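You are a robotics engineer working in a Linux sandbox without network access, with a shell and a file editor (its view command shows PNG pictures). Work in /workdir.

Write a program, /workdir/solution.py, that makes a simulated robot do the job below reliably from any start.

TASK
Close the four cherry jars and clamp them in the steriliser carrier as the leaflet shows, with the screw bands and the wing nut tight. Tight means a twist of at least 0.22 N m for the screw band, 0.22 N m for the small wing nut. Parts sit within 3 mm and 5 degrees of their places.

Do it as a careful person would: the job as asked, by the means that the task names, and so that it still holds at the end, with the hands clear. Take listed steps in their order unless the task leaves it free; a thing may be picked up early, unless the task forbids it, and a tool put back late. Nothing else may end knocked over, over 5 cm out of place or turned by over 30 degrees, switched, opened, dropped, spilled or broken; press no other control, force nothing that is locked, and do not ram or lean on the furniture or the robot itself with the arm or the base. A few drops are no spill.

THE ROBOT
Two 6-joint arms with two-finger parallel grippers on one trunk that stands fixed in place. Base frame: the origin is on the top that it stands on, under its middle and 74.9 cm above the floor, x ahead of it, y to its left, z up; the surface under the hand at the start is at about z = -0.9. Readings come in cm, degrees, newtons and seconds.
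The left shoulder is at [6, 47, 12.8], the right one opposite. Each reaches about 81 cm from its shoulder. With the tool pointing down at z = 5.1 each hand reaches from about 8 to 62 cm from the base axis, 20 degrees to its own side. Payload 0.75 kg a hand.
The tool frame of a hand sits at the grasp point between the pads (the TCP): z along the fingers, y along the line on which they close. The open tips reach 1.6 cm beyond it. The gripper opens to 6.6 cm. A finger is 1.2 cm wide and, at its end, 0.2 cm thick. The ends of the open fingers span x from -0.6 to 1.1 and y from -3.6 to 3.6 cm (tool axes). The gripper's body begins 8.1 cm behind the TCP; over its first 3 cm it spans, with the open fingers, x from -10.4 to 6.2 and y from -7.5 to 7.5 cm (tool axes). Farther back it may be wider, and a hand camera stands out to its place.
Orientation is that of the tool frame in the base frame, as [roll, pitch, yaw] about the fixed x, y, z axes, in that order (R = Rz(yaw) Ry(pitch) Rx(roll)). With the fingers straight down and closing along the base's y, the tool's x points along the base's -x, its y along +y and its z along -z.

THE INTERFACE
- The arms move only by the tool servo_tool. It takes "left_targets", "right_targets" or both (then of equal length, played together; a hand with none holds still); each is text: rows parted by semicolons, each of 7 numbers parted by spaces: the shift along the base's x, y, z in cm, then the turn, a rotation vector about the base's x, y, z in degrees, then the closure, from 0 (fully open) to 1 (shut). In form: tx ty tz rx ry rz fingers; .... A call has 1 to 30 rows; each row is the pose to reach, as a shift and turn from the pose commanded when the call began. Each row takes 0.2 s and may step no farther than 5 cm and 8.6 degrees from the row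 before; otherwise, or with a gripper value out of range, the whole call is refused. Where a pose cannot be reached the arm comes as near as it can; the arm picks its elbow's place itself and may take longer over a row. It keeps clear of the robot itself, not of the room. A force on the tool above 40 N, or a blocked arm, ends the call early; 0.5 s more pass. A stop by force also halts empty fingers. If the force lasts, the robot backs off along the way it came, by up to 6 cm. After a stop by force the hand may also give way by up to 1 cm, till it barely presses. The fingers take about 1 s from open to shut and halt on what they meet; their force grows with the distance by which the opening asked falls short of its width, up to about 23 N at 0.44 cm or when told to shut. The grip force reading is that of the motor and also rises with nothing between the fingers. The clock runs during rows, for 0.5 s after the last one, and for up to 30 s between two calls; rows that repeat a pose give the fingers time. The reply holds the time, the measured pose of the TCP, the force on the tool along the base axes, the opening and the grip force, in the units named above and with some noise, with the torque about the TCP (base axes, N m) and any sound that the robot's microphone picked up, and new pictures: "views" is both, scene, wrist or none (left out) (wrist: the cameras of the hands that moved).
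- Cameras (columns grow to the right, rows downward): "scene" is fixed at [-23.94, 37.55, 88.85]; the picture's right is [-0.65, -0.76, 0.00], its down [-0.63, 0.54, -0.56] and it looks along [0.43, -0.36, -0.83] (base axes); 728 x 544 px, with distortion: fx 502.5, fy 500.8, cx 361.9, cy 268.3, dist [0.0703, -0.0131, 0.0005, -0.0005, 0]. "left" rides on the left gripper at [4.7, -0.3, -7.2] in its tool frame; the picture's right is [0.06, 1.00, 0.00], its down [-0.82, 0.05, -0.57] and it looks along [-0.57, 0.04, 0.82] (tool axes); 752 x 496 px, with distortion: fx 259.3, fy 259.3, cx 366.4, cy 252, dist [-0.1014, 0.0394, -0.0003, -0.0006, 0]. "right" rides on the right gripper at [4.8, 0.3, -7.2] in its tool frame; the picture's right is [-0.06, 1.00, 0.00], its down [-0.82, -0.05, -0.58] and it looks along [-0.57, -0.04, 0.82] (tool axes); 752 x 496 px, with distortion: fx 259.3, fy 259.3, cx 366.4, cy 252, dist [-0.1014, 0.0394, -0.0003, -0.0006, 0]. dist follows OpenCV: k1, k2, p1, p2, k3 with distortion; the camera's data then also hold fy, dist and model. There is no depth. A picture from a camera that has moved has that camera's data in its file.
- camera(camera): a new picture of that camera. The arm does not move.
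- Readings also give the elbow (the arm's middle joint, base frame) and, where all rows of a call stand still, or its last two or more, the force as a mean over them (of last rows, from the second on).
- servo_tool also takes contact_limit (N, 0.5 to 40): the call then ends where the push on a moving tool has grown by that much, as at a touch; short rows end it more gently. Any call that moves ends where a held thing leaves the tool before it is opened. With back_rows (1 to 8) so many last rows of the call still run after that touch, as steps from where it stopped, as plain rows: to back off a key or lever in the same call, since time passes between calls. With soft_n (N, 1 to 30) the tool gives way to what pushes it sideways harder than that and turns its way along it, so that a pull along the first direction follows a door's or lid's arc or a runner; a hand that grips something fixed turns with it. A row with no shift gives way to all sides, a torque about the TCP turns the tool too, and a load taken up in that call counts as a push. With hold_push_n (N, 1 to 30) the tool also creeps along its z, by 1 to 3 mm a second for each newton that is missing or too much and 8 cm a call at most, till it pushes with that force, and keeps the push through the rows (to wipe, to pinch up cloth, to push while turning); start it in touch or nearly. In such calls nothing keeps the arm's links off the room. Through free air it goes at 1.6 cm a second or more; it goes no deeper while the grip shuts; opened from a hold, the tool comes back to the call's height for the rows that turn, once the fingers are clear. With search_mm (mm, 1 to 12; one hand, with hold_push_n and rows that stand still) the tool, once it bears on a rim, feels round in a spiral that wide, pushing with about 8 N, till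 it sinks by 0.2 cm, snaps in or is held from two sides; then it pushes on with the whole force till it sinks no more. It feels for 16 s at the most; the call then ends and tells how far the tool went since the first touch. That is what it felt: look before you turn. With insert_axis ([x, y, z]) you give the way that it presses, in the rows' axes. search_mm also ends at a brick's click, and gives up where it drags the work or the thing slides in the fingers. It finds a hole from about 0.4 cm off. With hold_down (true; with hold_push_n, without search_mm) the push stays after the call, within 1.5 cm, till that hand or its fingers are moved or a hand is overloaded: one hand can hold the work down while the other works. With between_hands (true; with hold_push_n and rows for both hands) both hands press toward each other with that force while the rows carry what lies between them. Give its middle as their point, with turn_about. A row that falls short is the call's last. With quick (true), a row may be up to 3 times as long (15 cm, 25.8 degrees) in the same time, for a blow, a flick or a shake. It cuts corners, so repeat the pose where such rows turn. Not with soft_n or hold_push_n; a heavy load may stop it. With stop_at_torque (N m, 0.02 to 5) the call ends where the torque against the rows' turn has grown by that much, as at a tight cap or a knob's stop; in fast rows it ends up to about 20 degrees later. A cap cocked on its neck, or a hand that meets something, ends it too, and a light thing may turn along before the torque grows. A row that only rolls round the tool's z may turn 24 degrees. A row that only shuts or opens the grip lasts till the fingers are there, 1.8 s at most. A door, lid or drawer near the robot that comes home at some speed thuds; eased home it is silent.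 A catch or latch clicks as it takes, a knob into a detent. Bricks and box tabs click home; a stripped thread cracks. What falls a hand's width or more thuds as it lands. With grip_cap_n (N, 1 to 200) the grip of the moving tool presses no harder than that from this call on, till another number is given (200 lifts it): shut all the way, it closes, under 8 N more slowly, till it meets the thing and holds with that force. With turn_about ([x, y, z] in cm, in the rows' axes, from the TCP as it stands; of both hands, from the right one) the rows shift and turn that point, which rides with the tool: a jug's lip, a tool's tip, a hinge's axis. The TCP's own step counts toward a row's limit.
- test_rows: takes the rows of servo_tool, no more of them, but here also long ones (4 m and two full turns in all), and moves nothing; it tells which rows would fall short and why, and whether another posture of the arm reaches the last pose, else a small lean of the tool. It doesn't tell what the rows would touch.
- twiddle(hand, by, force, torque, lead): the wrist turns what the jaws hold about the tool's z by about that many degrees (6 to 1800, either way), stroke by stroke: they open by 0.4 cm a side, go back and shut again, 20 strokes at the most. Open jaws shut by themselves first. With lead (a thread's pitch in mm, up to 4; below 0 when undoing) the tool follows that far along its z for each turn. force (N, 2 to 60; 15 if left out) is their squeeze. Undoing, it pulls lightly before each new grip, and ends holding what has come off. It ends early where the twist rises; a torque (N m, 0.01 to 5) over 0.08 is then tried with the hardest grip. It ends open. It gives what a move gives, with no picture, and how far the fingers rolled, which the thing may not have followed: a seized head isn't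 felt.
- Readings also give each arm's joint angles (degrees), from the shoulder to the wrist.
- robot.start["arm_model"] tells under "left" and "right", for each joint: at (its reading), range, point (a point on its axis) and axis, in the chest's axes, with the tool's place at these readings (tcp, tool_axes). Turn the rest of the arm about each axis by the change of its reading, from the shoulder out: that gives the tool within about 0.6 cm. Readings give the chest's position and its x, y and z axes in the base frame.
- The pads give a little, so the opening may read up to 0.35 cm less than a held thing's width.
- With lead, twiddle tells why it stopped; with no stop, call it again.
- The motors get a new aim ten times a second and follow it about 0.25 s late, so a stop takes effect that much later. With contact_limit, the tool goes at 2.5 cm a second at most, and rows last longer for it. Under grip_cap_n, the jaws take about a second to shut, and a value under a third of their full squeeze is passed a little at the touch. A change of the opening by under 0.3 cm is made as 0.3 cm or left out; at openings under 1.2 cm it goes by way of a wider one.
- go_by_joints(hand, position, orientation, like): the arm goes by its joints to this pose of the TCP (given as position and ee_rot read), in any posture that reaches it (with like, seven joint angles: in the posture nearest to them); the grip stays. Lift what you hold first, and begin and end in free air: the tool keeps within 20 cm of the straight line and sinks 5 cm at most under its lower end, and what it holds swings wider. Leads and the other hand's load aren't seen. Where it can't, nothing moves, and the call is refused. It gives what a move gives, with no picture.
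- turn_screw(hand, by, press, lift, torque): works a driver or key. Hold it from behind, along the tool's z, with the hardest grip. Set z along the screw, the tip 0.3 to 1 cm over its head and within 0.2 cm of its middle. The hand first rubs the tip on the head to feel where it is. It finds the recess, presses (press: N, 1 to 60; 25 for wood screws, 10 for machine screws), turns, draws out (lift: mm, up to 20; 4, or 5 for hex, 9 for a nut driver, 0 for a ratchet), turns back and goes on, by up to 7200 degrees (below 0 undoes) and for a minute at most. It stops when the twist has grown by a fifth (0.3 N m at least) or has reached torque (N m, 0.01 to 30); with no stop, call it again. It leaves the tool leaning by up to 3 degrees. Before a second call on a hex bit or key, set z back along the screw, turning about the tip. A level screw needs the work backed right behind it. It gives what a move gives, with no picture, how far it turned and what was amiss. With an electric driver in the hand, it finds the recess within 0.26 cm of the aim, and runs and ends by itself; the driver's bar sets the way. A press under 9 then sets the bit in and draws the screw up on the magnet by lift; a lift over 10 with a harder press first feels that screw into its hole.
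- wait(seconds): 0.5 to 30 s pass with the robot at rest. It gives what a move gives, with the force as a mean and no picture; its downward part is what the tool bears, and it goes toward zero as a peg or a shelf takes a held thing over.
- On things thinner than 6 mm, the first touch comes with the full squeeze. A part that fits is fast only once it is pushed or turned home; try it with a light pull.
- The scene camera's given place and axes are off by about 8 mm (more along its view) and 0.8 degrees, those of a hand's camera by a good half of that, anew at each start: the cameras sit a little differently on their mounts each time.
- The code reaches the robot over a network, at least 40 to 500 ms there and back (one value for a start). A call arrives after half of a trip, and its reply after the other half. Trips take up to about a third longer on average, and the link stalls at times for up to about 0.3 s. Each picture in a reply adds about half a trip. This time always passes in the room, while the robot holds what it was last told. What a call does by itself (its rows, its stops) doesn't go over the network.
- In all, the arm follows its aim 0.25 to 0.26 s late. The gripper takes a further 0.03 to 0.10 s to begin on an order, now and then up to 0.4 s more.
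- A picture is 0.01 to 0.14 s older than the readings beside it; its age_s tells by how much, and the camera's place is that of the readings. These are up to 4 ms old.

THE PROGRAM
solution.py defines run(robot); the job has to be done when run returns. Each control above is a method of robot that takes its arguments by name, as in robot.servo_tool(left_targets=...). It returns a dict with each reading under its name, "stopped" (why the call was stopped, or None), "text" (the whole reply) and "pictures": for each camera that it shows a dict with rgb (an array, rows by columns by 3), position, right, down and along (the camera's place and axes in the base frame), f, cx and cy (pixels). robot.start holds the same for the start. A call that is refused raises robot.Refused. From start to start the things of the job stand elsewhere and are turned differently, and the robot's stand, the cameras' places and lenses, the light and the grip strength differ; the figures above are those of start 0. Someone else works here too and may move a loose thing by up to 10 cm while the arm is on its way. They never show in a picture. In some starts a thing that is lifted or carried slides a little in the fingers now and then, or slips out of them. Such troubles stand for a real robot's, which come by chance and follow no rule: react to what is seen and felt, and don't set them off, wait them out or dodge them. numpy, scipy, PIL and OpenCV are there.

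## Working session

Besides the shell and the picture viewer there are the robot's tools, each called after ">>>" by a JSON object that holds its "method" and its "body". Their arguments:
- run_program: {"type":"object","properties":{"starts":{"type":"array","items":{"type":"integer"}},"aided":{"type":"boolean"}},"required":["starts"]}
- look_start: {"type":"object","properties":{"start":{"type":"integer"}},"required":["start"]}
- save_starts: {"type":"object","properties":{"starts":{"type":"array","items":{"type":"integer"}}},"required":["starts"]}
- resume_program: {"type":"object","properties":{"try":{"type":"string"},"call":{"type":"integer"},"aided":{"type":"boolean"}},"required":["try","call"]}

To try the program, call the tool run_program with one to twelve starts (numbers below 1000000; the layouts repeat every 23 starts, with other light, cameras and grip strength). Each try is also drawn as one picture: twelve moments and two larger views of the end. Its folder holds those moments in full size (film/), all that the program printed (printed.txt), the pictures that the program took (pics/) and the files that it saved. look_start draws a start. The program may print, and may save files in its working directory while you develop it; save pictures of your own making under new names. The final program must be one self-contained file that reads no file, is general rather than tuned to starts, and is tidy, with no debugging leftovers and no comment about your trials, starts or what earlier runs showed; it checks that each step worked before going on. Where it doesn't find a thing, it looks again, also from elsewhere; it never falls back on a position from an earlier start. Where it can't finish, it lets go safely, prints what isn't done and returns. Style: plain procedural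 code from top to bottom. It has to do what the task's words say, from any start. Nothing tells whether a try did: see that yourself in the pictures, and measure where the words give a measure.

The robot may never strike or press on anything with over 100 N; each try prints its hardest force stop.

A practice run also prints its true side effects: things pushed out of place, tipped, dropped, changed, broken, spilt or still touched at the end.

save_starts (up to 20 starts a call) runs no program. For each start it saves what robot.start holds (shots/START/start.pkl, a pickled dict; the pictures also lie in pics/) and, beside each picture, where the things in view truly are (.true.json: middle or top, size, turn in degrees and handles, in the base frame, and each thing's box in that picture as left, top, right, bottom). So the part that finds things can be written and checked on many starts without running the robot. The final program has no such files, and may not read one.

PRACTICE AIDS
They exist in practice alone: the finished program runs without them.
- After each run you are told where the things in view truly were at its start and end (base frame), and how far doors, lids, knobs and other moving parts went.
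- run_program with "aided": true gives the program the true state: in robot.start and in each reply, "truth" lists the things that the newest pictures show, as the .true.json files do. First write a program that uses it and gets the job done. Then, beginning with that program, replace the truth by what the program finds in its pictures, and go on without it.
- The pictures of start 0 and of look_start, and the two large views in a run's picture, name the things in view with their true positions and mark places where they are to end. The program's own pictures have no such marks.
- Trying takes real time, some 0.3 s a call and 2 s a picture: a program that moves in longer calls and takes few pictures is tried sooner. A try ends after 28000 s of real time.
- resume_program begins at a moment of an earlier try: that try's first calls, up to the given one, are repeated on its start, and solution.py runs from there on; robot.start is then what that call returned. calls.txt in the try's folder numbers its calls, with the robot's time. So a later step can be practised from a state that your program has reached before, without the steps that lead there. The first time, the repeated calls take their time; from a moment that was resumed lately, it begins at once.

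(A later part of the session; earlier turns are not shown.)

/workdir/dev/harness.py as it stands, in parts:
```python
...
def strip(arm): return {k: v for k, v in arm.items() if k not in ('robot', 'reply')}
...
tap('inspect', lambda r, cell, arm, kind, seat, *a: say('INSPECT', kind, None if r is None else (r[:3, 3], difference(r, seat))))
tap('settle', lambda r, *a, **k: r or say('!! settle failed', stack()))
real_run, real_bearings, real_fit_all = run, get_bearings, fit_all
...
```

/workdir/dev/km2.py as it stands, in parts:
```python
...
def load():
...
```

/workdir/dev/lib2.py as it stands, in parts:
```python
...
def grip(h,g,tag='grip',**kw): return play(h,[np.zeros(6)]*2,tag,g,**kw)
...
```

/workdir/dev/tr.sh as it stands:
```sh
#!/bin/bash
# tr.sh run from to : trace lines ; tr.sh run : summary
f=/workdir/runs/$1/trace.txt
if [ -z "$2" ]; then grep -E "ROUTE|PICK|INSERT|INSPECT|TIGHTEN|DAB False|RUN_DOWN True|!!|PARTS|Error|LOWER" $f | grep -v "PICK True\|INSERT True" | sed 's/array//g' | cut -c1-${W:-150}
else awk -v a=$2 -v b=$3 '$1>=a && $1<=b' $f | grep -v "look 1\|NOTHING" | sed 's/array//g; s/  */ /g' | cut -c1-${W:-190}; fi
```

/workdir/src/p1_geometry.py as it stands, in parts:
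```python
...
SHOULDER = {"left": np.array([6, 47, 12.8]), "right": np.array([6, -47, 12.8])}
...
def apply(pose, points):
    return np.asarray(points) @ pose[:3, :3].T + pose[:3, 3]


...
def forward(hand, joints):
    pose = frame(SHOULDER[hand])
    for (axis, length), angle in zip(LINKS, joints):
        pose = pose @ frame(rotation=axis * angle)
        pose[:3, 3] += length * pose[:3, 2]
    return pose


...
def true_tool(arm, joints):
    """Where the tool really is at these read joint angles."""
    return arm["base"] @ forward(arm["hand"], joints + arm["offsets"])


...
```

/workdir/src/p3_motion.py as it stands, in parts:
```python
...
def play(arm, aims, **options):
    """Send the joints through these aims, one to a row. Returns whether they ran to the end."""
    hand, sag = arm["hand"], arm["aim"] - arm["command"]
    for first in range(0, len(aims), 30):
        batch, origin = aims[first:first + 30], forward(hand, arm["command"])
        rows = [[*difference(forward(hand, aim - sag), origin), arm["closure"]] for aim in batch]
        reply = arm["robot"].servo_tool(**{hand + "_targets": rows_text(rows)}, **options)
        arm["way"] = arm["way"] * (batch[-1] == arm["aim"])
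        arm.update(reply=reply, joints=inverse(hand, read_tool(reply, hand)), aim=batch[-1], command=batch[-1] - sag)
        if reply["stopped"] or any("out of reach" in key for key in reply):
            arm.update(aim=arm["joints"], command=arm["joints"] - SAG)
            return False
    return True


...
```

>>> {"method": "run_program", "body": {"starts": [0,1,2,3,4,7,8,9,10,11,12,13], "aided": true}}

```text
start 0: the program ran to its end; ended at 1569 s after 1268 calls; force stops 0; side effects: none; picture: runs/027_start0/film.png
truly, at the start (base frame, cm): small cherry jar middle [27.0, 24.0, 2.7], turned -29.0 degrees; glass stopper middle [9.7, 12.1, 0.0], turned 5.0 degrees; small cherry jar middle [41.2, 42.2, 2.7], turned 117.0 degrees; glass stopper middle [51.5, -11.2, 0.0], turned 162.0 degrees; small cherry jar middle [47.1, 30.8, 2.7], turned 66.0 degrees; glass stopper middle [36.0, -15.7, 0.0], turned -10.0 degrees; small cherry jar middle [6.6, 27.0, 2.7], turned -125.0 degrees; glass stopper middle [28.6, -17.4, 0.0], turned -96.0 degrees; hold-down cross middle [48.3, 14.6, 0.2], turned -48.0 degrees; screw band middle [24.1, -40.5, -0.1], turned -132.0 degrees; screw band middle [5.9, -17.0, -0.1], turned -101.0 degrees; screw band middle [49.7, -2.3, -0.1], turned 10.0 degrees; screw band middle [40.2, -28.8, -0.1], turned -85.0 degrees; small wing nut middle [20.8, 32.8, 0.0], turned 16.0 degrees; steriliser carrier middle [27.3, 3.9, 5.3], turned -87.0 degrees; leaflet middle [72.1, 3.6, 12.3], turned -85.0 degrees
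truly, at the end (base frame, cm): small cherry jar middle [23.3, -0.6, 3.5], turned -102.0 degrees; glass stopper middle [31.2, 8.4, 7.4], turned 101.0 degrees; small cherry jar middle [31.2, 8.4, 3.5], turned -130.0 degrees; glass stopper middle [22.9, 8.0, 7.4], turned 163.0 degrees; small cherry jar middle [22.8, 8.0, 3.5], turned -57.0 degrees; glass stopper middle [31.8, -0.2, 7.4], turned 8.0 degrees; small cherry jar middle [31.7, -0.1, 3.5], turned 75.0 degrees; glass stopper middle [23.3, -0.5, 7.4], turned -121.0 degrees; hold-down cross middle [48.3, 14.6, 0.2], turned -48.0 degrees; screw band middle [23.3, -0.6, 6.9], turned 59.0 degrees; screw band middle [31.7, -0.1, 6.9], turned -41.0 degrees; screw band middle [31.2, 8.4, 6.9], turned -50.0 degrees; screw band middle [22.8, 8.0, 6.9], turned 103.0 degrees; small wing nut middle [20.8, 32.8, 0.0], turned 16.0 degrees
Not done, as the band does not come tight. Still to be fitted: 1 x band, 1 x cross, 1 x nut

start 1: the program ran to its end; ended at 3179 s after 2033 calls; force stops 0; side effects: none; picture: runs/027_start1/film.png
truly, at the start (base frame, cm): small cherry jar middle [43.1, 3.7, 3.1], turned -80.0 degrees; glass stopper middle [13.5, -10.2, 0.4], turned 57.0 degrees; small cherry jar middle [9.0, 26.5, 3.1], turned 171.0 degrees; glass stopper middle [10.0, -21.4, 0.4], turned 178.0 degrees; small cherry jar middle [-3.8, 30.2, 3.1], turned -119.0 degrees; glass stopper middle [43.2, -6.3, 0.4], turned -124.0 degrees; small cherry jar middle [25.6, 35.5, 3.1], turned -57.0 degrees; glass stopper middle [34.1, -29.2, 0.4], turned -107.0 degrees; hold-down cross middle [45.0, 21.7, 0.6], turned -90.0 degrees; screw band middle [17.2, -37.1, 0.3], turned 7.0 degrees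; screw band middle [32.4, -8.8, 0.3], turned 83.0 degrees; screw band middle [24.0, -11.5, 0.3], turned -11.0 degrees; screw band middle [33.1, -20.4, 0.3], turned -3.0 degrees; small wing nut middle [20.9, 21.8, 0.4], turned -151.0 degrees; steriliser carrier middle [24.0, 6.2, 5.7], turned -85.0 degrees; leaflet middle [68.4, 6.8, 12.7], turned -80.0 degrees
truly, at the end (base frame, cm): small cherry jar middle [27.8, 10.9, 3.9], turned 166.0 degrees; glass stopper middle [27.8, 10.9, 7.8], turned 14.0 degrees; small cherry jar middle [19.4, 10.3, 3.9], turned -23.0 degrees; glass stopper middle [19.5, 10.3, 7.6], turned -163.0 degrees; small cherry jar middle [28.5, 2.3, 3.9], turned -32.0 degrees; glass stopper middle [20.0, 1.8, 7.8], turned -152.0 degrees; small cherry jar middle [20.1, 1.8, 3.9], turned -179.0 degrees; glass stopper middle [28.4, 2.4, 7.8], turned -84.0 degrees; hold-down cross middle [45.0, 21.7, 0.6], turned -90.0 degrees; screw band middle [19.4, 10.3, 7.9], turned 43.0 degrees; screw band middle [27.8, 10.9, 7.3], turned 155.0 degrees; screw band middle [20.1, 1.8, 7.3], turned 135.0 degrees; small wing nut middle [20.9, 21.8, 0.4], turned -151.0 degrees; steriliser carrier middle [24.0, 6.3, 5.7], turned -86.0 degrees
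Not done, as the band does not come tight. Still to be fitted: 1 x band, 1 x cross, 1 x nut

start 2: the program ran to its end; ended at 1645 s after 1133 calls; force stops 0; side effects: none; picture: runs/027_start2/film.png
truly, at the start (base frame, cm): small cherry jar middle [10.0, 2.8, 3.1], turned 47.0 degrees; glass stopper middle [35.1, -32.0, 0.5], turned 61.0 degrees; small cherry jar middle [31.4, 42.1, 3.1], turned -173.0 degrees; glass stopper middle [3.2, -17.0, 0.5], turned -136.0 degrees; small cherry jar middle [48.8, 5.1, 3.1], turned 122.0 degrees; glass stopper middle [59.3, 7.7, 0.5], turned -61.0 degrees; small cherry jar middle [20.8, 21.0, 3.1], turned -24.0 degrees; glass stopper middle [53.4, -26.0, 0.5], turned 175.0 degrees; hold-down cross middle [53.8, 26.4, 0.6], turned 95.0 degrees; screw band middle [26.9, -21.7, 0.3], turned 75.0 degrees; screw band middle [16.0, -27.3, 0.3], turned -124.0 degrees; screw band middle [39.2, -10.6, 0.3], turned -157.0 degrees; screw band middle [43.5, -25.4, 0.3], turned 164.0 degrees; small wing nut middle [38.7, 23.3, 0.4], turned 136.0 degrees; steriliser carrier middle [31.0, 5.1, 5.8], turned -87.0 degrees; leaflet middle [75.1, 17.7, 12.8], turned -85.0 degrees
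truly, at the end (base frame, cm): small cherry jar middle [34.9, 9.6, 3.9], turned 76.0 degrees; glass stopper middle [26.4, 9.2, 7.8], turned 77.0 degrees; small cherry jar middle [27.0, 0.6, 3.9], turned 71.0 degrees; glass stopper middle [27.0, 0.6, 7.8], turned 137.0 degrees; small cherry jar middle [26.4, 9.1, 3.9], turned 39.0 degrees; glass stopper middle [34.9, 9.6, 7.8], turned -151.0 degrees; small cherry jar middle [35.3, 1.3, 3.9], turned -6.0 degrees; glass stopper middle [35.3, 1.3, 7.8], turned -166.0 degrees; hold-down cross middle [30.9, 5.2, 9.9], turned 49.0 degrees; screw band middle [34.9, 9.6, 7.4], turned 25.0 degrees; screw band middle [27.0, 0.6, 7.4], turned 7.0 degrees; screw band middle [35.3, 1.3, 7.4], turned -68.0 degrees; screw band middle [26.4, 9.1, 7.4], turned -16.0 degrees; small wing nut middle [30.9, 5.1, 11.9], turned -173.0 degrees
Done: the jars are closed and clamped.

start 3: the program ran to its end; ended at 1572 s after 1075 calls; force stops 0; side effects: none; picture: runs/027_start3/film.png
truly, at the start (base frame, cm): small cherry jar middle [25.1, 25.2, 2.8], turned -57.0 degrees; glass stopper middle [36.3, -32.9, 0.1], turned -170.0 degrees; small cherry jar middle [34.7, 26.1, 2.8], turned 125.0 degrees; glass stopper middle [10.8, -17.0, 0.1], turned -46.0 degrees; small cherry jar middle [46.8, -4.2, 2.8], turned 49.0 degrees; glass stopper middle [49.7, -13.7, 0.1], turned -113.0 degrees; small cherry jar middle [47.1, 30.7, 2.8], turned -61.0 degrees; glass stopper middle [30.9, -23.7, 0.1], turned -172.0 degrees; hold-down cross middle [52.8, 15.1, 0.3], turned 78.0 degrees; screw band middle [22.0, -23.1, 0.0], turned -170.0 degrees; screw band middle [13.2, -27.1, 0.0], turned -92.0 degrees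; screw band middle [32.7, -13.5, 0.0], turned 70.0 degrees; screw band middle [50.3, -23.5, 0.0], turned -92.0 degrees; small wing nut middle [8.1, 30.4, 0.1], turned -126.0 degrees; steriliser carrier middle [30.1, 2.4, 5.4], turned -95.0 degrees
truly, at the end (base frame, cm): small cherry jar middle [26.2, 7.1, 3.6], turned -101.0 degrees; glass stopper middle [25.6, -1.4, 7.5], turned 161.0 degrees; small cherry jar middle [25.5, -1.4, 3.6], turned -7.0 degrees; glass stopper middle [33.9, -2.2, 7.5], turned -114.0 degrees; small cherry jar middle [33.9, -2.2, 3.6], turned 56.0 degrees; glass stopper middle [26.2, 7.1, 7.5], turned -81.0 degrees; small cherry jar middle [34.7, 6.3, 3.6], turned -100.0 degrees; glass stopper middle [34.7, 6.4, 7.5], turned 152.0 degrees; hold-down cross middle [30.2, 2.4, 9.6], turned 40.0 degrees; screw band middle [25.5, -1.4, 7.0], turned -60.0 degrees; screw band middle [33.9, -2.2, 7.0], turned 59.0 degrees; screw band middle [26.2, 7.1, 7.0], turned -98.0 degrees; screw band middle [34.7, 6.3, 7.0], turned 59.0 degrees; small wing nut middle [30.1, 2.5, 11.6], turned -31.0 degrees
Done: the jars are closed and clamped.

start 4: the program ran to its end; ended at 1657 s after 953 calls; force stops 0; side effects: none; picture: runs/027_start4/film.png
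truly, at the start (base frame, cm): small cherry jar middle [9.9, 3.9, 3.2], turned 159.0 degrees; glass stopper middle [24.6, -11.4, 0.5], turned -69.0 degrees; small cherry jar middle [17.1, 36.2, 3.2], turned 165.0 degrees; glass stopper middle [11.4, -11.3, 0.5], turned -135.0 degrees; small cherry jar middle [21.8, 24.1, 3.2], turned -72.0 degrees; glass stopper middle [30.4, -33.5, 0.5], turned 113.0 degrees; small cherry jar middle [12.8, 22.4, 3.2], turned 148.0 degrees; glass stopper middle [54.7, -7.3, 0.5], turned 72.0 degrees; hold-down cross middle [39.3, 30.1, 0.7], turned 124.0 degrees; screw band middle [23.3, -21.2, 0.4], turned 83.0 degrees; screw band middle [43.6, -10.3, 0.4], turned 21.0 degrees; screw band middle [49.6, 4.3, 0.4], turned 162.0 degrees; screw band middle [33.6, -10.3, 0.4], turned -167.0 degrees; small wing nut middle [35.6, 43.3, 0.5], turned 179.0 degrees; steriliser carrier middle [29.1, 7.9, 5.8], turned -85.0 degrees; leaflet middle [71.8, 4.4, 12.8], turned -93.0 degrees
truly, at the end (base frame, cm): small cherry jar middle [32.9, 12.6, 4.0], turned 110.0 degrees; glass stopper middle [32.9, 12.5, 7.9], turned -151.0 degrees; small cherry jar middle [33.4, 4.1, 4.0], turned -177.0 degrees; glass stopper middle [24.4, 11.9, 7.9], turned -168.0 degrees; small cherry jar middle [25.1, 3.3, 4.0], turned -120.0 degrees; glass stopper middle [25.1, 3.3, 7.9], turned 137.0 degrees; small cherry jar middle [24.4, 11.9, 4.0], turned 85.0 degrees; glass stopper middle [33.4, 4.1, 7.9], turned 91.0 degrees; hold-down cross middle [29.1, 7.9, 10.0], turned 50.0 degrees; screw band middle [33.4, 4.1, 7.4], turned -101.0 degrees; screw band middle [25.1, 3.3, 7.4], turned -153.0 degrees; screw band middle [24.4, 11.9, 7.4], turned -84.0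 degrees; screw band middle [32.9, 12.6, 7.4], turned -86.0 degrees; small wing nut middle [29.0, 8.0, 12.0], turned -171.0 degrees; steriliser carrier middle [29.0, 8.0, 5.8], turned -85.0 degrees
Done: the jars are closed and clamped.

start 7: the program ran to its end; ended at 1918 s after 1331 calls; force stops 0; side effects: none; picture: runs/027_start7/film.png
truly, at the start (base frame, cm): small cherry jar middle [5.4, 25.6, 2.8], turned 50.0 degrees; glass stopper middle [9.2, 12.9, 0.2], turned -160.0 degrees; small cherry jar middle [18.6, 39.0, 2.8], turned -96.0 degrees; glass stopper middle [22.0, -24.7, 0.2], turned -29.0 degrees; small cherry jar middle [37.2, 21.9, 2.8], turned -71.0 degrees; glass stopper middle [52.4, -3.6, 0.2], turned 157.0 degrees; small cherry jar middle [43.2, 39.7, 2.8], turned -68.0 degrees; glass stopper middle [59.8, -12.2, 0.2], turned -161.0 degrees; hold-down cross middle [54.2, 26.5, 0.3], turned -171.0 degrees; screw band middle [54.9, -23.4, 0.1], turned -67.0 degrees; screw band middle [36.6, -30.7, 0.1], turned -125.0 degrees; screw band middle [32.6, -13.0, 0.1], turned -150.0 degrees; screw band middle [46.6, -14.1, 0.1], turned -79.0 degrees; small wing nut middle [25.0, 28.4, 0.1], turned 95.0 degrees; steriliser carrier middle [32.0, 6.3, 5.5], turned -83.0 degrees
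truly, at the end (base frame, cm): small cherry jar middle [28.2, 1.6, 3.6], turned 31.0 degrees; glass stopper middle [35.8, 11.1, 7.6], turned 165.0 degrees; small cherry jar middle [35.7, 11.1, 3.6], turned 140.0 degrees; glass stopper middle [28.2, 1.7, 7.6], turned -48.0 degrees; small cherry jar middle [36.6, 2.6, 3.6], turned -73.0 degrees; glass stopper middle [36.6, 2.7, 7.6], turned 154.0 degrees; small cherry jar middle [27.3, 10.1, 3.6], turned -143.0 degrees; glass stopper middle [27.3, 10.1, 7.6], turned 172.0 degrees; hold-down cross middle [32.0, 6.5, 9.6], turned 141.0 degrees; screw band middle [27.3, 10.1, 7.1], turned 157.0 degrees; screw band middle [36.6, 2.6, 7.1], turned 65.0 degrees; screw band middle [35.7, 11.1, 7.1], turned -38.0 degrees; screw band middle [28.2, 1.6, 7.1], turned 90.0 degrees; small wing nut middle [32.0, 6.4, 11.6], turned -168.0 degrees
Done: the jars are closed and clamped.

start 8: the program ran to its end; ended at 1744 s after 1026 calls; force stops 0; side effects: none; picture: runs/027_start8/film.png
truly, at the start (base frame, cm): small cherry jar middle [23.8, 46.0, 3.3], turned 85.0 degrees; glass stopper middle [9.0, -13.1, 0.7], turned 17.0 degrees; small cherry jar middle [24.6, 31.1, 3.3], turned 144.0 degrees; glass stopper middle [25.8, -24.0, 0.7], turned -58.0 degrees; small cherry jar middle [46.9, 0.6, 3.3], turned 56.0 degrees; glass stopper middle [35.8, -21.2, 0.7], turned 53.0 degrees; small cherry jar middle [17.9, 16.1, 3.3], turned -126.0 degrees; glass stopper middle [6.9, -22.2, 0.7], turned 71.0 degrees; hold-down cross middle [40.0, 26.4, 0.8], turned -56.0 degrees; screw band middle [33.6, -38.5, 0.5], turned -34.0 degrees; screw band middle [17.9, -33.3, 0.5], turned 53.0 degrees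; screw band middle [23.7, -15.4, 0.5], turned 169.0 degrees; screw band middle [43.2, -10.9, 0.5], turned -153.0 degrees; small wing nut middle [4.6, 27.6, 0.6], turned -50.0 degrees; steriliser carrier middle [27.0, -0.7, 6.0], turned -93.0 degrees; leaflet middle [70.6, -6.1, 13.0], turned -100.0 degrees
truly, at the end (base frame, cm): small cherry jar middle [23.0, 3.7, 4.1], turned -5.0 degrees; glass stopper middle [31.4, 3.5, 8.1], turned -83.0 degrees; small cherry jar middle [31.4, 3.5, 4.1], turned 121.0 degrees; glass stopper middle [22.7, -4.7, 8.1], turned -74.0 degrees; small cherry jar middle [31.0, -5.2, 4.1], turned -23.0 degrees; glass stopper middle [23.0, 3.7, 8.1], turned 65.0 degrees; small cherry jar middle [22.6, -4.7, 4.1], turned 159.0 degrees; glass stopper middle [31.0, -5.2, 8.1], turned 38.0 degrees; hold-down cross middle [26.9, -0.6, 10.1], turned -138.0 degrees; screw band middle [22.6, -4.7, 7.6], turned 156.0 degrees; screw band middle [23.0, 3.7, 7.6], turned -118.0 degrees; screw band middle [31.4, 3.5, 7.6], turned -113.0 degrees; screw band middle [31.0, -5.2, 7.6], turned 67.0 degrees; small wing nut middle [27.0, -0.6, 12.1], turned -1.0 degrees
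Done: the jars are closed and clamped.

start 9: the program ran to its end; ended at 2075 s after 1267 calls; force stops 0; side effects: none; picture: runs/027_start9/film.png
truly, at the start (base frame, cm): small cherry jar middle [28.2, 22.2, 3.2], turned -22.0 degrees; glass stopper middle [47.1, -9.8, 0.5], turned 161.0 degrees; small cherry jar middle [38.6, 51.9, 3.2], turned 20.0 degrees; glass stopper middle [52.7, -1.8, 0.5], turned 172.0 degrees; small cherry jar middle [12.3, 25.6, 3.2], turned 71.0 degrees; glass stopper middle [44.6, 3.8, 0.5], turned -168.0 degrees; small cherry jar middle [20.5, 31.2, 3.2], turned 93.0 degrees; glass stopper middle [33.3, -10.6, 0.5], turned -133.0 degrees; hold-down cross middle [43.5, 32.4, 0.7], turned 69.0 degrees; screw band middle [3.2, -16.2, 0.4], turned 141.0 degrees; screw band middle [31.2, -28.7, 0.4], turned -71.0 degrees; screw band middle [55.2, 6.8, 0.4], turned -154.0 degrees; screw band middle [43.0, -26.8, 0.4], turned -30.0 degrees; small wing nut middle [29.1, 48.2, 0.5], turned 4.0 degrees; steriliser carrier middle [30.4, 7.3, 5.8], turned -89.0 degrees; leaflet middle [72.9, 9.0, 12.8], turned -93.0 degrees
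truly, at the end (base frame, cm): small cherry jar middle [26.1, 11.3, 4.0], turned -36.0 degrees; glass stopper middle [34.6, 3.1, 7.9], turned 170.0 degrees; small cherry jar middle [34.6, 11.4, 4.0], turned 1.0 degrees; glass stopper middle [34.5, 11.5, 7.9], turned 117.0 degrees; small cherry jar middle [34.6, 3.1, 4.0], turned 20.0 degrees; glass stopper middle [26.1, 11.4, 7.9], turned 179.0 degrees; small cherry jar middle [26.2, 2.9, 4.0], turned 29.0 degrees; glass stopper middle [26.2, 2.9, 7.9], turned -138.0 degrees; hold-down cross middle [43.5, 32.4, 0.7], turned 69.0 degrees; screw band middle [3.2, -16.2, 0.4], turned 141.0 degrees; screw band middle [26.2, 2.9, 7.4], turned 117.0 degrees; screw band middle [55.2, 6.8, 0.4], turned -154.0 degrees; screw band middle [34.6, 3.1, 7.4], turned 169.0 degrees; small wing nut middle [29.1, 48.2, 0.5], turned 4.0 degrees
Not done, as a band could not be put in its place. Still to be fitted: 2 x band, 1 x cross, 1 x nut

start 10: the program ran to its end; ended at 1592 s after 1067 calls; force stops 0; side effects: none; picture: runs/027_start10/film.png
truly, at the start (base frame, cm): small cherry jar middle [32.7, 17.1, 3.2], turned 91.0 degrees; glass stopper middle [41.1, -17.7, 0.5], turned -170.0 degrees; small cherry jar middle [19.1, 29.4, 3.2], turned 103.0 degrees; glass stopper middle [6.6, -30.7, 0.5], turned -145.0 degrees; small cherry jar middle [50.1, 3.9, 3.2], turned 58.0 degrees; glass stopper middle [47.6, -6.6, 0.5], turned 169.0 degrees; small cherry jar middle [22.1, 39.0, 3.2], turned 158.0 degrees; glass stopper middle [31.0, -13.3, 0.5], turned 109.0 degrees; hold-down cross middle [50.0, 22.8, 0.7], turned -150.0 degrees; screw band middle [20.8, -29.0, 0.4], turned -142.0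 degrees; screw band middle [52.9, -17.3, 0.4], turned -143.0 degrees; screw band middle [43.7, -28.5, 0.4], turned 26.0 degrees; screw band middle [31.6, -30.0, 0.4], turned -46.0 degrees; small wing nut middle [46.8, 43.5, 0.5], turned 152.0 degrees; steriliser carrier middle [32.9, 2.5, 5.8], turned -96.0 degrees; leaflet middle [75.6, -9.5, 12.8], turned -93.0 degrees
truly, at the end (base frame, cm): small cherry jar middle [29.0, 7.2, 3.9], turned 38.0 degrees; glass stopper middle [36.6, -2.1, 7.9], turned 142.0 degrees; small cherry jar middle [36.6, -2.1, 3.9], turned -139.0 degrees; glass stopper middle [37.4, 6.4, 7.9], turned -45.0 degrees; small cherry jar middle [37.4, 6.4, 3.9], turned -69.0 degrees; glass stopper middle [29.1, 7.2, 7.9], turned 144.0 degrees; small cherry jar middle [28.3, -1.1, 3.9], turned 50.0 degrees; glass stopper middle [28.3, -1.1, 7.9], turned 76.0 degrees; hold-down cross middle [32.9, 2.7, 9.9], turned 128.0 degrees; screw band middle [36.6, -2.1, 7.4], turned -106.0 degrees; screw band middle [37.4, 6.4, 7.4], turned 11.0 degrees; screw band middle [28.3, -1.1, 7.4], turned 179.0 degrees; screw band middle [29.0, 7.2, 7.4], turned 165.0 degrees; small wing nut middle [32.9, 2.6, 11.9], turned -169.0 degrees
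Done: the jars are closed and clamped.

start 11: the program ran to its end; ended at 1483 s after 1213 calls; force stops 0; side effects: none; picture: runs/027_start11/film.png
truly, at the start (base frame, cm): small cherry jar middle [41.8, 42.4, 3.3], turned 74.0 degrees; glass stopper middle [49.8, -7.8, 0.6], turned 2.0 degrees; small cherry jar middle [26.6, 27.3, 3.3], turned 96.0 degrees; glass stopper middle [13.3, -27.5, 0.6], turned -100.0 degrees; small cherry jar middle [27.6, 19.0, 3.3], turned -94.0 degrees; glass stopper middle [43.1, 4.9, 0.6], turned 20.0 degrees; small cherry jar middle [16.4, 22.0, 3.3], turned -92.0 degrees; glass stopper middle [44.8, -30.3, 0.6], turned 136.0 degrees; hold-down cross middle [48.2, 20.5, 0.8], turned -1.0 degrees; screw band middle [36.7, -41.4, 0.5], turned 110.0 degrees; screw band middle [26.1, -16.7, 0.5], turned 12.0 degrees; screw band middle [37.6, -13.5, 0.5], turned 44.0 degrees; screw band middle [12.8, -4.9, 0.5], turned 64.0 degrees; small wing nut middle [17.5, 39.0, 0.6], turned -56.0 degrees; steriliser carrier middle [27.8, 2.7, 5.9], turned -88.0 degrees; leaflet middle [72.4, -6.0, 12.9], turned -80.0 degrees
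truly, at the end (base frame, cm): small cherry jar middle [32.0, -1.3, 4.1], turned -171.0 degrees; glass stopper middle [23.4, 6.9, 8.0], turned -116.0 degrees; small cherry jar middle [32.0, 7.0, 4.1], turned 106.0 degrees; glass stopper middle [23.8, -1.6, 8.0], turned -124.0 degrees; small cherry jar middle [23.8, -1.6, 4.1], turned -167.0 degrees; glass stopper middle [31.9, 7.1, 8.0], turned -61.0 degrees; small cherry jar middle [23.4, 6.9, 4.1], turned 105.0 degrees; glass stopper middle [32.0, -1.3, 8.0], turned 173.0 degrees; hold-down cross middle [48.2, 20.5, 0.8], turned -1.0 degrees; screw band middle [23.8, -1.6, 7.5], turned -42.0 degrees; screw band middle [32.0, -1.3, 7.5], turned -137.0 degrees; screw band middle [23.4, 6.9, 7.5], turned 129.0 degrees; screw band middle [32.0, 7.0, 7.5], turned -155.0 degrees; small wing nut middle [17.5, 39.0, 0.6], turned -56.0 degrees
Not done, as the band does not come tight. Still to be fitted: 1 x band, 1 x cross, 1 x nut

start 12: the program ran to its end; ended at 1951 s after 1380 calls; force stops 0; side effects: none; picture: runs/027_start12/film.png
truly, at the start (base frame, cm): small cherry jar middle [33.7, 23.7, 3.1], turned -102.0 degrees; glass stopper middle [8.6, -6.1, 0.4], turned -30.0 degrees; small cherry jar middle [23.6, 46.7, 3.1], turned -69.0 degrees; glass stopper middle [29.8, -6.5, 0.4], turned -143.0 degrees; small cherry jar middle [14.2, 18.9, 3.1], turned 55.0 degrees; glass stopper middle [44.1, -16.3, 0.4], turned 155.0 degrees; small cherry jar middle [25.3, 36.6, 3.1], turned -178.0 degrees; glass stopper middle [12.4, -16.9, 0.4], turned -9.0 degrees; hold-down cross middle [54.2, 32.8, 0.6], turned 56.0 degrees; screw band middle [0.5, -21.8, 0.3], turned 102.0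 degrees; screw band middle [46.8, -4.7, 0.3], turned -47.0 degrees; screw band middle [45.1, 12.3, 0.3], turned -36.0 degrees; screw band middle [36.2, -24.9, 0.3], turned 65.0 degrees; small wing nut middle [37.5, 42.0, 0.4], turned 23.0 degrees; steriliser carrier middle [28.6, 8.9, 5.8], turned -96.0 degrees; leaflet middle [65.6, -4.9, 12.8], turned -104.0 degrees
truly, at the end (base frame, cm): small cherry jar middle [24.8, 13.6, 3.9], turned 178.0 degrees; glass stopper middle [33.2, 12.5, 7.8], turned -73.0 degrees; small cherry jar middle [32.2, 4.3, 3.9], turned 132.0 degrees; glass stopper middle [24.8, 13.6, 7.8], turned 152.0 degrees; small cherry jar middle [23.9, 5.3, 3.9], turned 149.0 degrees; glass stopper middle [32.2, 4.4, 7.8], turned 148.0 degrees; small cherry jar middle [33.2, 12.6, 3.9], turned 21.0 degrees; glass stopper middle [23.9, 5.2, 7.8], turned -31.0 degrees; hold-down cross middle [28.5, 9.0, 9.9], turned -51.0 degrees; screw band middle [32.2, 4.3, 7.3], turned -166.0 degrees; screw band middle [24.8, 13.6, 7.3], turned 38.0 degrees; screw band middle [33.2, 12.6, 7.3], turned 22.0 degrees; screw band middle [23.9, 5.3, 7.3], turned -116.0 degrees; small wing nut middle [28.6, 8.9, 11.9], turned 13.0 degrees; steriliser carrier middle [28.6, 8.9, 5.8], turned -96.0 degrees
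Done: the jars are closed and clamped.

start 13: the program ran to its end; ended at 1787 s after 1152 calls; force stops 0; side effects: none; picture: runs/027_start13/film.png
truly, at the start (base frame, cm): small cherry jar middle [49.5, 0.4, 3.5], turned 106.0 degrees; glass stopper middle [43.7, -18.8, 0.8], turned -171.0 degrees; small cherry jar middle [28.7, 48.1, 3.5], turned 86.0 degrees; glass stopper middle [34.4, -13.1, 0.8], turned -64.0 degrees; small cherry jar middle [25.9, 16.7, 3.5], turned 3.0 degrees; glass stopper middle [51.8, -29.9, 0.8], turned 140.0 degrees; small cherry jar middle [4.9, 27.8, 3.5], turned 178.0 degrees; glass stopper middle [32.6, -24.1, 0.8], turned -80.0 degrees; hold-down cross middle [40.7, 25.8, 1.0], turned -94.0 degrees; screw band middle [23.1, -31.6, 0.7], turned -113.0 degrees; screw band middle [41.1, -35.3, 0.7], turned 83.0 degrees; screw band middle [7.5, -17.3, 0.7], turned -166.0 degrees; screw band middle [24.4, -17.1, 0.7], turned 108.0 degrees; small wing nut middle [18.1, 19.4, 0.8], turned -109.0 degrees; steriliser carrier middle [29.0, 2.0, 6.1], turned -84.0 degrees; leaflet middle [68.1, 15.7, 13.1], turned -82.0 degrees
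truly, at the end (base frame, cm): small cherry jar middle [33.7, -1.8, 4.2], turned 142.0 degrees; glass stopper middle [25.3, -2.6, 8.2], turned -167.0 degrees; small cherry jar middle [25.3, -2.6, 4.2], turned -28.0 degrees; glass stopper middle [33.6, -1.8, 8.2], turned -64.0 degrees; small cherry jar middle [32.7, 6.8, 4.2], turned -51.0 degrees; glass stopper middle [32.7, 6.7, 8.2], turned 71.0 degrees; glass stopper middle [24.3, 5.9, 8.2], turned -60.0 degrees; hold-down cross middle [29.0, 2.2, 10.2], turned -130.0 degrees; screw band middle [33.7, -1.8, 7.7], turned -22.0 degrees; screw band middle [24.3, 5.9, 7.7], turned -55.0 degrees; screw band middle [25.3, -2.6, 7.7], turned -60.0 degrees; screw band middle [32.7, 6.8, 7.7], turned 166.0 degrees; small wing nut middle [29.0, 2.1, 12.2], turned 4.0 degrees
Done: the jars are closed and clamped.
```

```bash
cd /workdir; cat > dev/sm.py <<'EOF'
"""compact event string per run: sm.py RUNPREFIX..."""
import sys,re,glob,os
for pre in sys.argv[1:]:
  for d in sorted(glob.glob(f'/workdir/runs/{pre}'+('' if 'start' in pre else '_*')),key=lambda d:int(d.split('start')[1])):
    out=[]; grip={}
    for l in open(d+'/trace.txt'):
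        w=l.split(); n=w[0] if w else ''
        m=re.search(r'\. (.) pick>rise .* w \S+ (\S+)',l)
        if m: grip[m[1]]=round(float(m[2]))
        if ' ROUTE ' in l: out.append('|'+w[3][0].upper()+(re.search(r'(left|right)',l)[1][0]+w[w.index('lean')+1] if 'lean' in w else 'RELAY'))
        elif 'PICK False' in l: out.append('nopick@'+n)
        elif 'INSERT False' in l: out.append('noinsert@'+n)
        elif 'DAB False' in l: out.append('d')
        elif 'TIGHTEN' in l: out.append(w[3][2:] if w[3][0]=='0' and len(w[3])>2 else w[3])
        elif 'LOWER' in l and float(w[3])>=.3: out.append('low'+w[3])
        elif 'INSPECT' in l and 'None' in l: out.append('unseen@'+n)
        elif 'PARTS' in l and out: out.append('survey')
        elif 'Traceback' in l: out.append('CRASH')
        elif '!!' in l: out.append(('SLIP' if 'left the tool' in l else 'reach' if 'out of reach' in l else 'settle' if 'settle failed' in l else 'FORCE' if 'force' in l else l.split('!!')[1].strip()[-40:])+'@'+n)
    print(os.path.basename(d),*grip.values(),' '.join(out).replace(' |','|'))
EOF
python3 dev/sm.py 027
```

```text
027_start0 23 23 |Jl0 nopick@56 survey|Jl0 low0.37|Jl0|Jl0|Jl0|Sr0 d|Sr0|Sl0|Sr8|Br0 35|Br0 34|Br8 31 35|Br16 37 36 33 35 36 33 23 29 27 34 28 35 37 35 36 35 26 35 36 34 35 36 38 28
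027_start1 26 24 |Jl0|Jl0|Jl0 nopick@109 survey|Jl0|Jl0 low0.37 d d d low1.12 noinsert@213 settle@224 low0.69 survey|Jl0|Sr0 d low0.31 d d d low0.35 low0.36 low0.36 low0.33 low0.37 d d noinsert@393 survey|Sr0 d|Sr0 SLIP@471 noinsert@472 survey|Sr0 d|Sl8 d d d d d d low0.38 d d d d d noinsert@645 survey|Sl0|Sr8 d d low0.41 d d d d d d d d d noinsert@829 survey|Sr16 d d d d d d d d d d d d noinsert@979 survey|Sr8|Br0 33 35|Br0 34|Bl16 35|Br16 35 32 38 36 34 30 36 34 37 33 35 34 27 38 28 37 39 34 37 34 37 36 34 26 35 29 36 27 35
027_start2 31 31 |Jl0|Jl0|Jl8|Jl16 nopick@125 survey|Jl16|Sr0|Sr8|Sr16 nopick@221 survey|Sr16|Sl24 d|Br0 30 38|Br0 31 35|Br16 29 29 34|Br24 d d d d d d d 35|Cl0|Nl0 42
027_start3 29 28 |Jl0|Jl0|Jl0|Jr8|Sr0|Sr0|Sr8|Sr16 d d d|Br0 29 20 30 30|Br0 32 30 35|Br8 38|Br16 32 35|Cl0|Nl0 d 43
027_start4 25 24 |Jl0|Jl0|Jl8|Jl16|Sr0|Sl8|Sl16|Sr16|Br0 37|Bl16 30 35|Br16 26 35|Bl16 31 35|Cl0|Nl0 41
027_start7 33 33 |Jl0|Jl0|Jl0|Jl8|Sr0|Sl0|Sr16|Sr24 d d d d d d d d d d d d noinsert@327 survey|Sr24 d d d d d d low0.40 d d d d d noinsert@485 survey|Sr24 d d d d d d d d d d|Br0 36|Br8 34|Br16 35|Bl24 37|Cl0|Nl0 41
027_start8 32 32 |Jl0|Jl0|Jl0|Jr16 nopick@167 survey|Jl16|Sr0|Sr0|Sr0|Sr8|Br0 39|Br0 36|Br0 35|Br8 29 37|Cl0|Nl0 44
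027_start9 34 33 |Jl0|Jl0|Jl0|Jl0 d|Sr0|Sl0|Sr8|Sl32 d d d d d d d d d d d d noinsert@362 survey|Sl32 d d d d d d d d d d d d noinsert@517 survey|Sl32 d d d d d d d d d d d d noinsert@670 survey|Sl32 d|Br0 15 34|Br8 35|Bl24 reach@1010 reach@1012 reach@1013 reach@1014 reach@1015 reach@1016 reach@1017 reach@1018 reach@1019 reach@1020 reach@1021 reach@1022 reach@1023 reach@1024 reach@1025 reach@1026 reach@1027 reach@1028 reach@1029 settle@1029 nopick@1031 survey|Bl24 reach@1059 reach@1061 reach@1062 reach@1063 reach@1064 reach@1065 reach@1066 reach@1067 reach@1068 reach@1069 settle@1069 nopick@1071 survey|Bl24 reach@1099 reach@1102 reach@1103 reach@1104 reach@1105 reach@1106 reach@1107 reach@1108 reach@1109 reach@1110 settle@1110 nopick@1112 survey|Bl24 reach@1140 reach@1144 reach@1145 reach@1146 reach@1147 reach@1148 reach@1149 reach@1150 reach@1151 reach@1152 settle@1152 nopick@1154 survey|Bl24 reach@1182 reach@1186 reach@1187 reach@1188 reach@1189 reach@1190 reach@1191 reach@1192 reach@1193 reach@1194 settle@1194 nopick@1196 survey|Bl24 reach@1224 reach@1228 reach@1229 reach@1230 reach@1231 reach@1232 reach@1233 reach@1234 reach@1235 reach@1236 settle@1236 nopick@1238 survey
027_start10 30 30 |Jl0|Jl0|Jl8|Jl16|Sr0|Sr0|Sr16 d d d d d d d d|Sr24|Br0 35|Br0 32 35|Br16 38|Br16 32 35|Cl0 low1.61|Nl0 42
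027_start11 32 33 |Jl0|Jl0|Jl0 d|Jl0|Sr0 d d|Sr0|Sl0|Sr8|Br0 35|Br0 34|Bl8 36|Br8 34 36 35 34 33 30 35 35 35 35 37 35 35 37 27 36 38 33 36 38 35 31 37 36 26
027_start12 28 28 |Jl0|Jl0|Jl0 low0.55 low0.61 low0.62 low0.81 low0.62 low0.79 low0.62 low0.54 low0.62 low0.64 low0.62 low0.63 noinsert@201 survey|Jl0|Jl0|Sr0|Sl8|Sr8 d d d d d d low0.43 d d low0.38 low0.37 d noinsert@454 survey|Sr8|Sl16|Bl0 23 34|Br0 34|Br8 29 27 35|Bl32 low0.45 noinsert@963 survey|Bl24 31 27 36|Cl0|Nl0 43
027_start13 33 33 |Jl0|Jl0|Jl0|Jr24|Sr0|Sr0|Sr0 d|Sr16 d d d d d d d d d d d d noinsert@347 survey|Sr16 d|Br0 35|Br0 32 34|Br0 36|Br16 36|Cl0|Nl0 44
```

```bash
cd /workdir; grep -n "ROUTE stopper" runs/027_start13/trace.txt | tail -2 | cut -c1-100; W=170 dev/tr.sh 027_start13 232 268 | sed 's/insert>//; s/ Tz.* w / w /' | tail -32
```

```text
321:224 t389 ROUTE stopper [ 52.  -30.4] merit 2.23 cpu 0.5 right to [33.13  6.07] lean 16 [0.2  0.7
520:378 t634 ROUTE stopper [ 52.2 -30.4] merit 2.22 cpu 0.4 right to [33.12  6.15] lean 16 [0.2  0.7
243 t417 . r dab>settle 2 [33.04 5.99 11.15] tl [ 7.1 14.6] q5 -4.3 F [0.5, 1.9, 0.4] w 4.76 33.1 
244 t419 . r dab 9 [33.22 6.27 10. ] tl [ 7.4 15.1] q5 -4.3 F [1.1, 1.9, 10.2] w 4.76 32.9 
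245 t421 . r dab 4 [32.94 6.11 10.81] tl [ 6.5 14.4] q5 -4.3 F [-0.7, 1.5, -3.6] w 4.76 32.8 
246 t423 . r dab 9 [33.07 6.09 9.92] tl [ 7. 15.] q5 -4.2 F [3.6, 7.0, 5.4] w 4.76 33.0 
247 t425 . r dab 4 [33.02 6.03 11.16] tl [ 6.7 14.6] q5 -4.4 F [-1.0, -1.0, -2.1] w 4.76 33.3 
248 t427 . r dab 9 [33.13 6.05 9.93] tl [ 7.2 14.9] q5 -4.5 F [1.6, 2.9, 10.7] w 4.76 33.3 
249 t429 . r dab 4 [32.94 6. 10.96] tl [ 6.6 14.4] q5 -4.4 F [0.4, -1.1, -3.4] w 4.76 32.8 
249 t429 DAB False
250 t430 fit in_hand stopper [32.9 5.97 8.48] yaw 68 d [-0.05 -0.04 0. 1.42 -1.56 2.19] share 0.82 TRUE [32.6, 6.4] 8.7 yaw -168.0 tilt 1
250 t430 fit find_assembly carrier [29.34 1.56 -0.4 ] yaw 7 d [-0. 0.01 0.04 -0.03 -0.02 0.04] share 0.79 TRUE [29.0, 2.0] -0.1 yaw -84.0 tilt 0
251 t431 . r dab>settle 3 [33.1 6.21 10.8 ] tl [ 4.9 13.3] q5 -5.4 F [-5.7, -9.3, -1.7] w 4.76 32.9 
252 t433 . r dab 8 [33.2 6.31 9.97] tl [ 5.2 13.5] q5 -5.4 F [-2.9, -4.1, 4.5] w 4.76 33.3 
253 t434 . r dab 3 [33.17 6.24 10.63] tl [ 5.1 13.2] q5 -5.4 F [-1.5, -1.0, -2.7] w 4.76 33.1 
254 t437 . r dab 8 [33.23 6.24 9.93] tl [ 5.4 13.4] q5 -5.3 F [4.4, 7.8, 4.4] w 4.76 32.7 
255 t438 . r dab 3 [33.12 6.19 10.87] tl [ 5. 13.2] q5 -5.4 F [-3.4, -4.8, -2.0] w 4.76 32.8 
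256 t440 . r dab 8 [33.28 6.31 9.97] tl [ 5.5 13.6] q5 -5.4 F [1.9, 4.1, 10.7] w 4.76 33.0 
257 t442 . r dab 3 [33.07 6.04 10.73] tl [ 4.9 12.9] q5 -5.4 F [-2.2, -2.4, -3.3] w 4.76 32.5 
257 t442 DAB False
258 t442 fit in_hand stopper [33. 5.99 8.23] yaw 69 d [ 0.02 0.04 -0.01 0.83 -0.52 0.45] share 0.79 TRUE [32.7, 6.5] 8.4 yaw -167.0 tilt 2
258 t442 fit find_assembly carrier [29.36 1.54 -0.43] yaw 7 d [ 0.02 -0.02 0.01 -0.06 -0.07 -0.01] share 0.78 TRUE [29.0, 2.0] -0.1 yaw -84.0 tilt 0
259 t444 . r dab>settle 2 [33.33 6.18 10.82] tl [ 5.6 13.2] q5 -5.4 F [-2.1, -2.5, -1.1] w 4.76 32.8 
260 t445 . r dab>settle 2 [33.2 6.2 10.86] tl [ 4.4 12.7] q5 -6.0 F [-6.5, -10.0, -2.9] w 4.76 32.4 
261 t447 . r dab 8 [33.28 6.36 9.98] tl [ 4.4 13.3] q5 -6.1 F [3.1, 4.1, 10.4] w 4.76 33.0 
262 t448 . r dab 3 [33.13 6.13 11.19] tl [ 4. 12.3] q5 -6.0 F [-5.4, -9.9, -1.4] w 4.76 33.1 
263 t451 . r dab 10 [33.23 6.05 9.86] tl [ 4.4 12.4] q5 -6.0 F [3.8, 8.8, 3.5] w 4.76 32.9 
264 t452 . r dab 3 [33.25 6.22 11.35] tl [ 4.4 12.7] q5 -6.0 F [-4.8, -9.5, -1.7] w 4.76 33.0 
265 t455 . r dab 10 [33.22 6.19 9.96] tl [ 4.4 13. ] q5 -5.9 F [5.4, 9.5, 4.3] w 4.76 32.7 
266 t456 . r dab 2 [33.14 6.15 10.82] tl [ 4. 12.6] q5 -6.1 F [-5.4, -10.0, -2.5] w 4.76 32.8 
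266 t456 DAB False
267 t457 fit in_hand stopper [33.05 6.12 8.31] yaw 70 d [ 0.01 0.03 -0.02 0.43 -0.2 0.07] share 0.82 TRUE [32.7, 6.6] 8.5 yaw -167.0 tilt 3
267 t457 fit find_assembly carrier [29.35 1.54 -0.41] yaw 7 d [-0.01 -0. 0.03 -0.05 -0.02 -0.02] share 0.76 TRUE [29.0, 2.0] -0.1 yaw -84.0 tilt 0
268 t459 . r dab 8 [33.32 6.23 9.99] tl [ 4.3 13. ] q5 -6.1 F [2.0, 3.9, 12.4] w 4.76 32.6 
```

```bash
cd /workdir; cat > dev/t16.py <<'EOF'
import pickle,glob,sys
for f in sorted(glob.glob('/workdir/src/p[1-4]*.py')): exec(open(f).read())
np.set_printoptions(precision=2,suppress=True,linewidth=200)
rows=[]
for d in glob.glob('/workdir/runs/%s_*'%sys.argv[1]):
    D=pickle.load(open(d+'/dev.pkl','rb')); F=D['fits']; L={l[0]:l for l in D['log']}
    for i,f in enumerate(F):
        if 'insert>in_hand' in f['where'] and f['parts'][0]['kind']=='stopper' and 'travel' in L[f['n']-1][2] and 'assembly' in F[i+1]['where']:
            n=f['n']; h=L[n][1]; arm=[a for a in D['cells'][n]['arms'] if a['hand']==h][0]
            grip=inv(f['pose'])@true_tool(arm,L[n][3]); car=F[i+1]['pose']; tips=apply(grip,[(x,y,1.6) for x in(-.25,.8) for y in (-2.4,2.4)])[:,2].min()
            zs=[]; m=n+1
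            while 'dab' in L[m][2] or 'lower' in L[m][2]: zs.append((inv(car)@true_tool(arm,L[m][3])@inv(grip))[2,3]-7.4); m+=1
            tr=D['views'][n]['truth']; t=max([t for t in tr if 'stopper' in t['name']],key=lambda t:t['centre'][2]); z0=[t for t in tr if 'carrier' in t['name']][0]['foot_top_z'][0]
            rows.append((int(d.split('start')[1]),np.degrees(np.arcsin(grip[2,0])),0.6-tips,min(zs),(inv(car)@f['pose'])[2,3]-(t['foot_top_z'][0]-z0),t['tilt']))
R=np.array(sorted(rows,key=lambda r:abs(r[1])))
for l in (0,8,16,24,32):
    r=R[abs(abs(R[:,1])-l)<4]; print('lean',r[:,1].mean().round(),len(r),'hang',r[:,2].mean().round(2),r[:,2].std().round(2),'gap',r[:,3].mean().round(2),r[:,3].std().round(2),'gap-hang-zerr',(r[:,3]-r[:,2]-r[:,4]).mean().round(2),(r[:,3]-r[:,2]-r[:,4]).std().round(2),'zerr',r[:,4].mean().round(2),r[:,4].std().round(2),'tilt',r[:,5].max())
EOF
python3 dev/t16.py 027; grep -m1 -B4 "1010 t.*!!" runs/027_start9/trace.txt | tail -1 | cut -c1-330; grep "ROUTE band" runs/027_start9/trace.txt | tail -1 | cut -c1-100; grep "INSPECT band" runs/027_start0/trace.txt | awk '{printf "%s ", $0; print ""}' | sed 's/.*(\[\(.*\)\]), array.*/\1/' | awk -F, '{printf "%s", $3}'; echo; grep "find_assembly" runs/027_start0/trace.txt | tail -1 | cut -c1-200
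```

```text
lean 1.0 27 hang 0.13 0.09 gap 0.2 0.11 gap-hang-zerr 0.08 0.06 zerr -0.01 0.07 tilt 1.0
lean -7.0 13 hang 0.15 0.11 gap 0.21 0.14 gap-hang-zerr 0.01 0.04 zerr 0.04 0.1 tilt 179.0
lean -12.0 10 hang 0.23 0.08 gap 0.3 0.17 gap-hang-zerr 0.02 0.09 zerr 0.05 0.1 tilt 179.0
lean -13.0 5 hang 0.38 0.09 gap 0.41 0.1 gap-hang-zerr 0.05 0.06 zerr -0.01 0.05 tilt 1.0
lean -32.0 4 hang 0.41 0.05 gap 0.41 0.04 gap-hang-zerr 0.01 0.04 zerr -0.01 0.04 tilt 2.0
1010 t1636 !! pick>close_in None {'left hand out of reach, approached as far as the arm can': "row 5 (row 5: the arm would meet the robot's body; short by 1.0 cm and 0.0 degrees)"}
1221 t1990 ROUTE band [  4.  -16.6] merit 2.03 cpu 1.8 left to [25.79 11.15] lean 24 [0.25 0.9  0.53
  7.68  7.8   7.64  7.54  7.47  7.3   7.2   7.18  7.68  7.8   7.8   7.65  7.55  7.43  7.3   7.33  7.56  7.62  7.5  7.46  7.34  7.38  7.28  7.1   7.07  7.15 7.7  7.86 7.85 7.74 7.68 7.56 7.45 7.42 7.4  7.43 7.42 7.43 7.43 7.43 7.41 7.42 7.47 7.43 7.41 7.42 7.43 7.42 7.43 7.42 7.41 7.41 7.39 7.43 7.41 7.41 7.44
1244 t1545  fit screw_home>inspect>find_assembly carrier [26.89  4.17 -1.26] yaw 3 d [-0.05 -0.03 -0.2  -0.03  0.03 -0.28] share 0.60 TRUE [27.3, 3.9] -0.9 yaw -87.0 tilt 0
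```

```bash
cd /workdir; cat > /tmp/a.py <<'EOF'
import pickle,glob,sys,re
for f in sorted(glob.glob('/workdir/src/p[1-4]*.py')): exec(open(f).read())
np.set_printoptions(precision=1,suppress=True,linewidth=200)
for d in glob.glob('/workdir/runs/027_*'):
    D=pickle.load(open(d+'/dev.pkl','rb')); best=[]
    for n,h,st,q,*_ in D['log']:
        T=forward(h,q); w=T[:3,3]-20*T[:3,2]; pts=np.linspace(SHOULDER[h],w,100); best.append((round(norm(pts[:,:2],axis=1).min(),1),n,h,st,w))
    b=min(best,key=lambda b:b[0])
    if b[0]<7: print(d[-7:],b)
EOF
python3 /tmp/a.py; W=150 dev/tr.sh 027_start12 104 126 | sed 's/insert>//; s/ Tz.* w / w /' | tail -19
```

```text
_start9 (np.float64(1.8), 1059, 'left', 'pick>close_in', array([ 1.1, -8.6, 23.9]))
113 t201 fit find_assembly carrier [29.06 9. -0.67] yaw 84 d [-0. 0.01 0.01 -0.04 0.02 0.05] share 0.86 TRUE [28.6, 8.9] -0.5 yaw -96.0 tilt 0
114 t203 . l dab 8 [33.53 12.53 7.9 ] tl [-0.8 -0.4] q5 90.0 F [0.2, -0.6, 0.4] w 5.44 28.1 
114 t203 DAB True
115 t204 . l lower 4 [33.51 12.51 7.38] tl [-0.8 -0.3] q5 89.9 F [-1.0, 1.0, 6.9] w 5.44 28.1 
116 t206 . l lower 3 [33.51 12.51 7.38] tl [-0.8 -0.3] q5 89.9 F [-2.5, 3.7, 14.6] w 5.44 27.8 
117 t207 . l lower 4 [33.5 12.52 7.37] tl [-0.9 -0.5] q5 89.9 F [-3.4, 2.7, 8.7] w 5.44 28.1 
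117 t207 LOWER 0.61
118 t208 . l rise 4 [33.57 12.55 9.27] tl [-0.8 -0.7] q5 89.9 F [-0.3, -0.7, -6.7] w 5.44 28.0 
119 t209 fit in_hand jar [33.8 12.74 2.82] yaw -140 d [ 0.02 0.03 0.15 0.68 -0.35 0.29] share 0.68 TRUE [33.3, 12.6] 2.2 yaw 73.0 tilt 0
119 t209 fit find_assembly carrier [29.06 8.97 -0.65] yaw 85 d [-0. -0.03 0.04 -0.05 0.01 0.1 ] share 0.84 TRUE [28.6, 8.9] -0.5 yaw -96.0 tilt
120 t210 . l dab>settle 2 [33.3 12.6 9.31] tl [-1.5 -0.5] q5 90.1 F [-2.4, 1.4, -2.8] w 5.44 28.1 
121 t211 . l dab>settle 2 [33.72 12.46 9.25] tl [-0.8 -1.7] q5 90.4 F [5.1, -7.1, -2.2] w 5.44 28.0 
122 t212 . l dab>settle 2 [33.39 12.72 9.16] tl [-1.2 -1.7] q5 90.4 F [4.7, -5.6, -3.4] w 5.44 27.9 
123 t214 . l dab 8 [33.44 12.74 7.67] tl [-0.9 -1.8] q5 90.3 F [1.1, -1.0, -0.6] w 5.44 27.6 
123 t214 DAB True
124 t216 . l lower 4 [33.46 12.62 7.29] tl [-0.5 -2.3] q5 90.4 F [0.4, -2.6, 8.6] w 5.44 28.0 
125 t217 . l lower 2 [33.45 12.61 7.27] tl [-0.2 -2.6] q5 90.4 F [-1.6, 1.2, 14.2] w 5.44 27.8 
126 t218 . l lower 4 [33.45 12.62 7.25] tl [-0.1 -2.7] q5 90.4 F [1.5, -0.5, 11.4] w 5.44 27.5 
126 t218 LOWER 0.62
```

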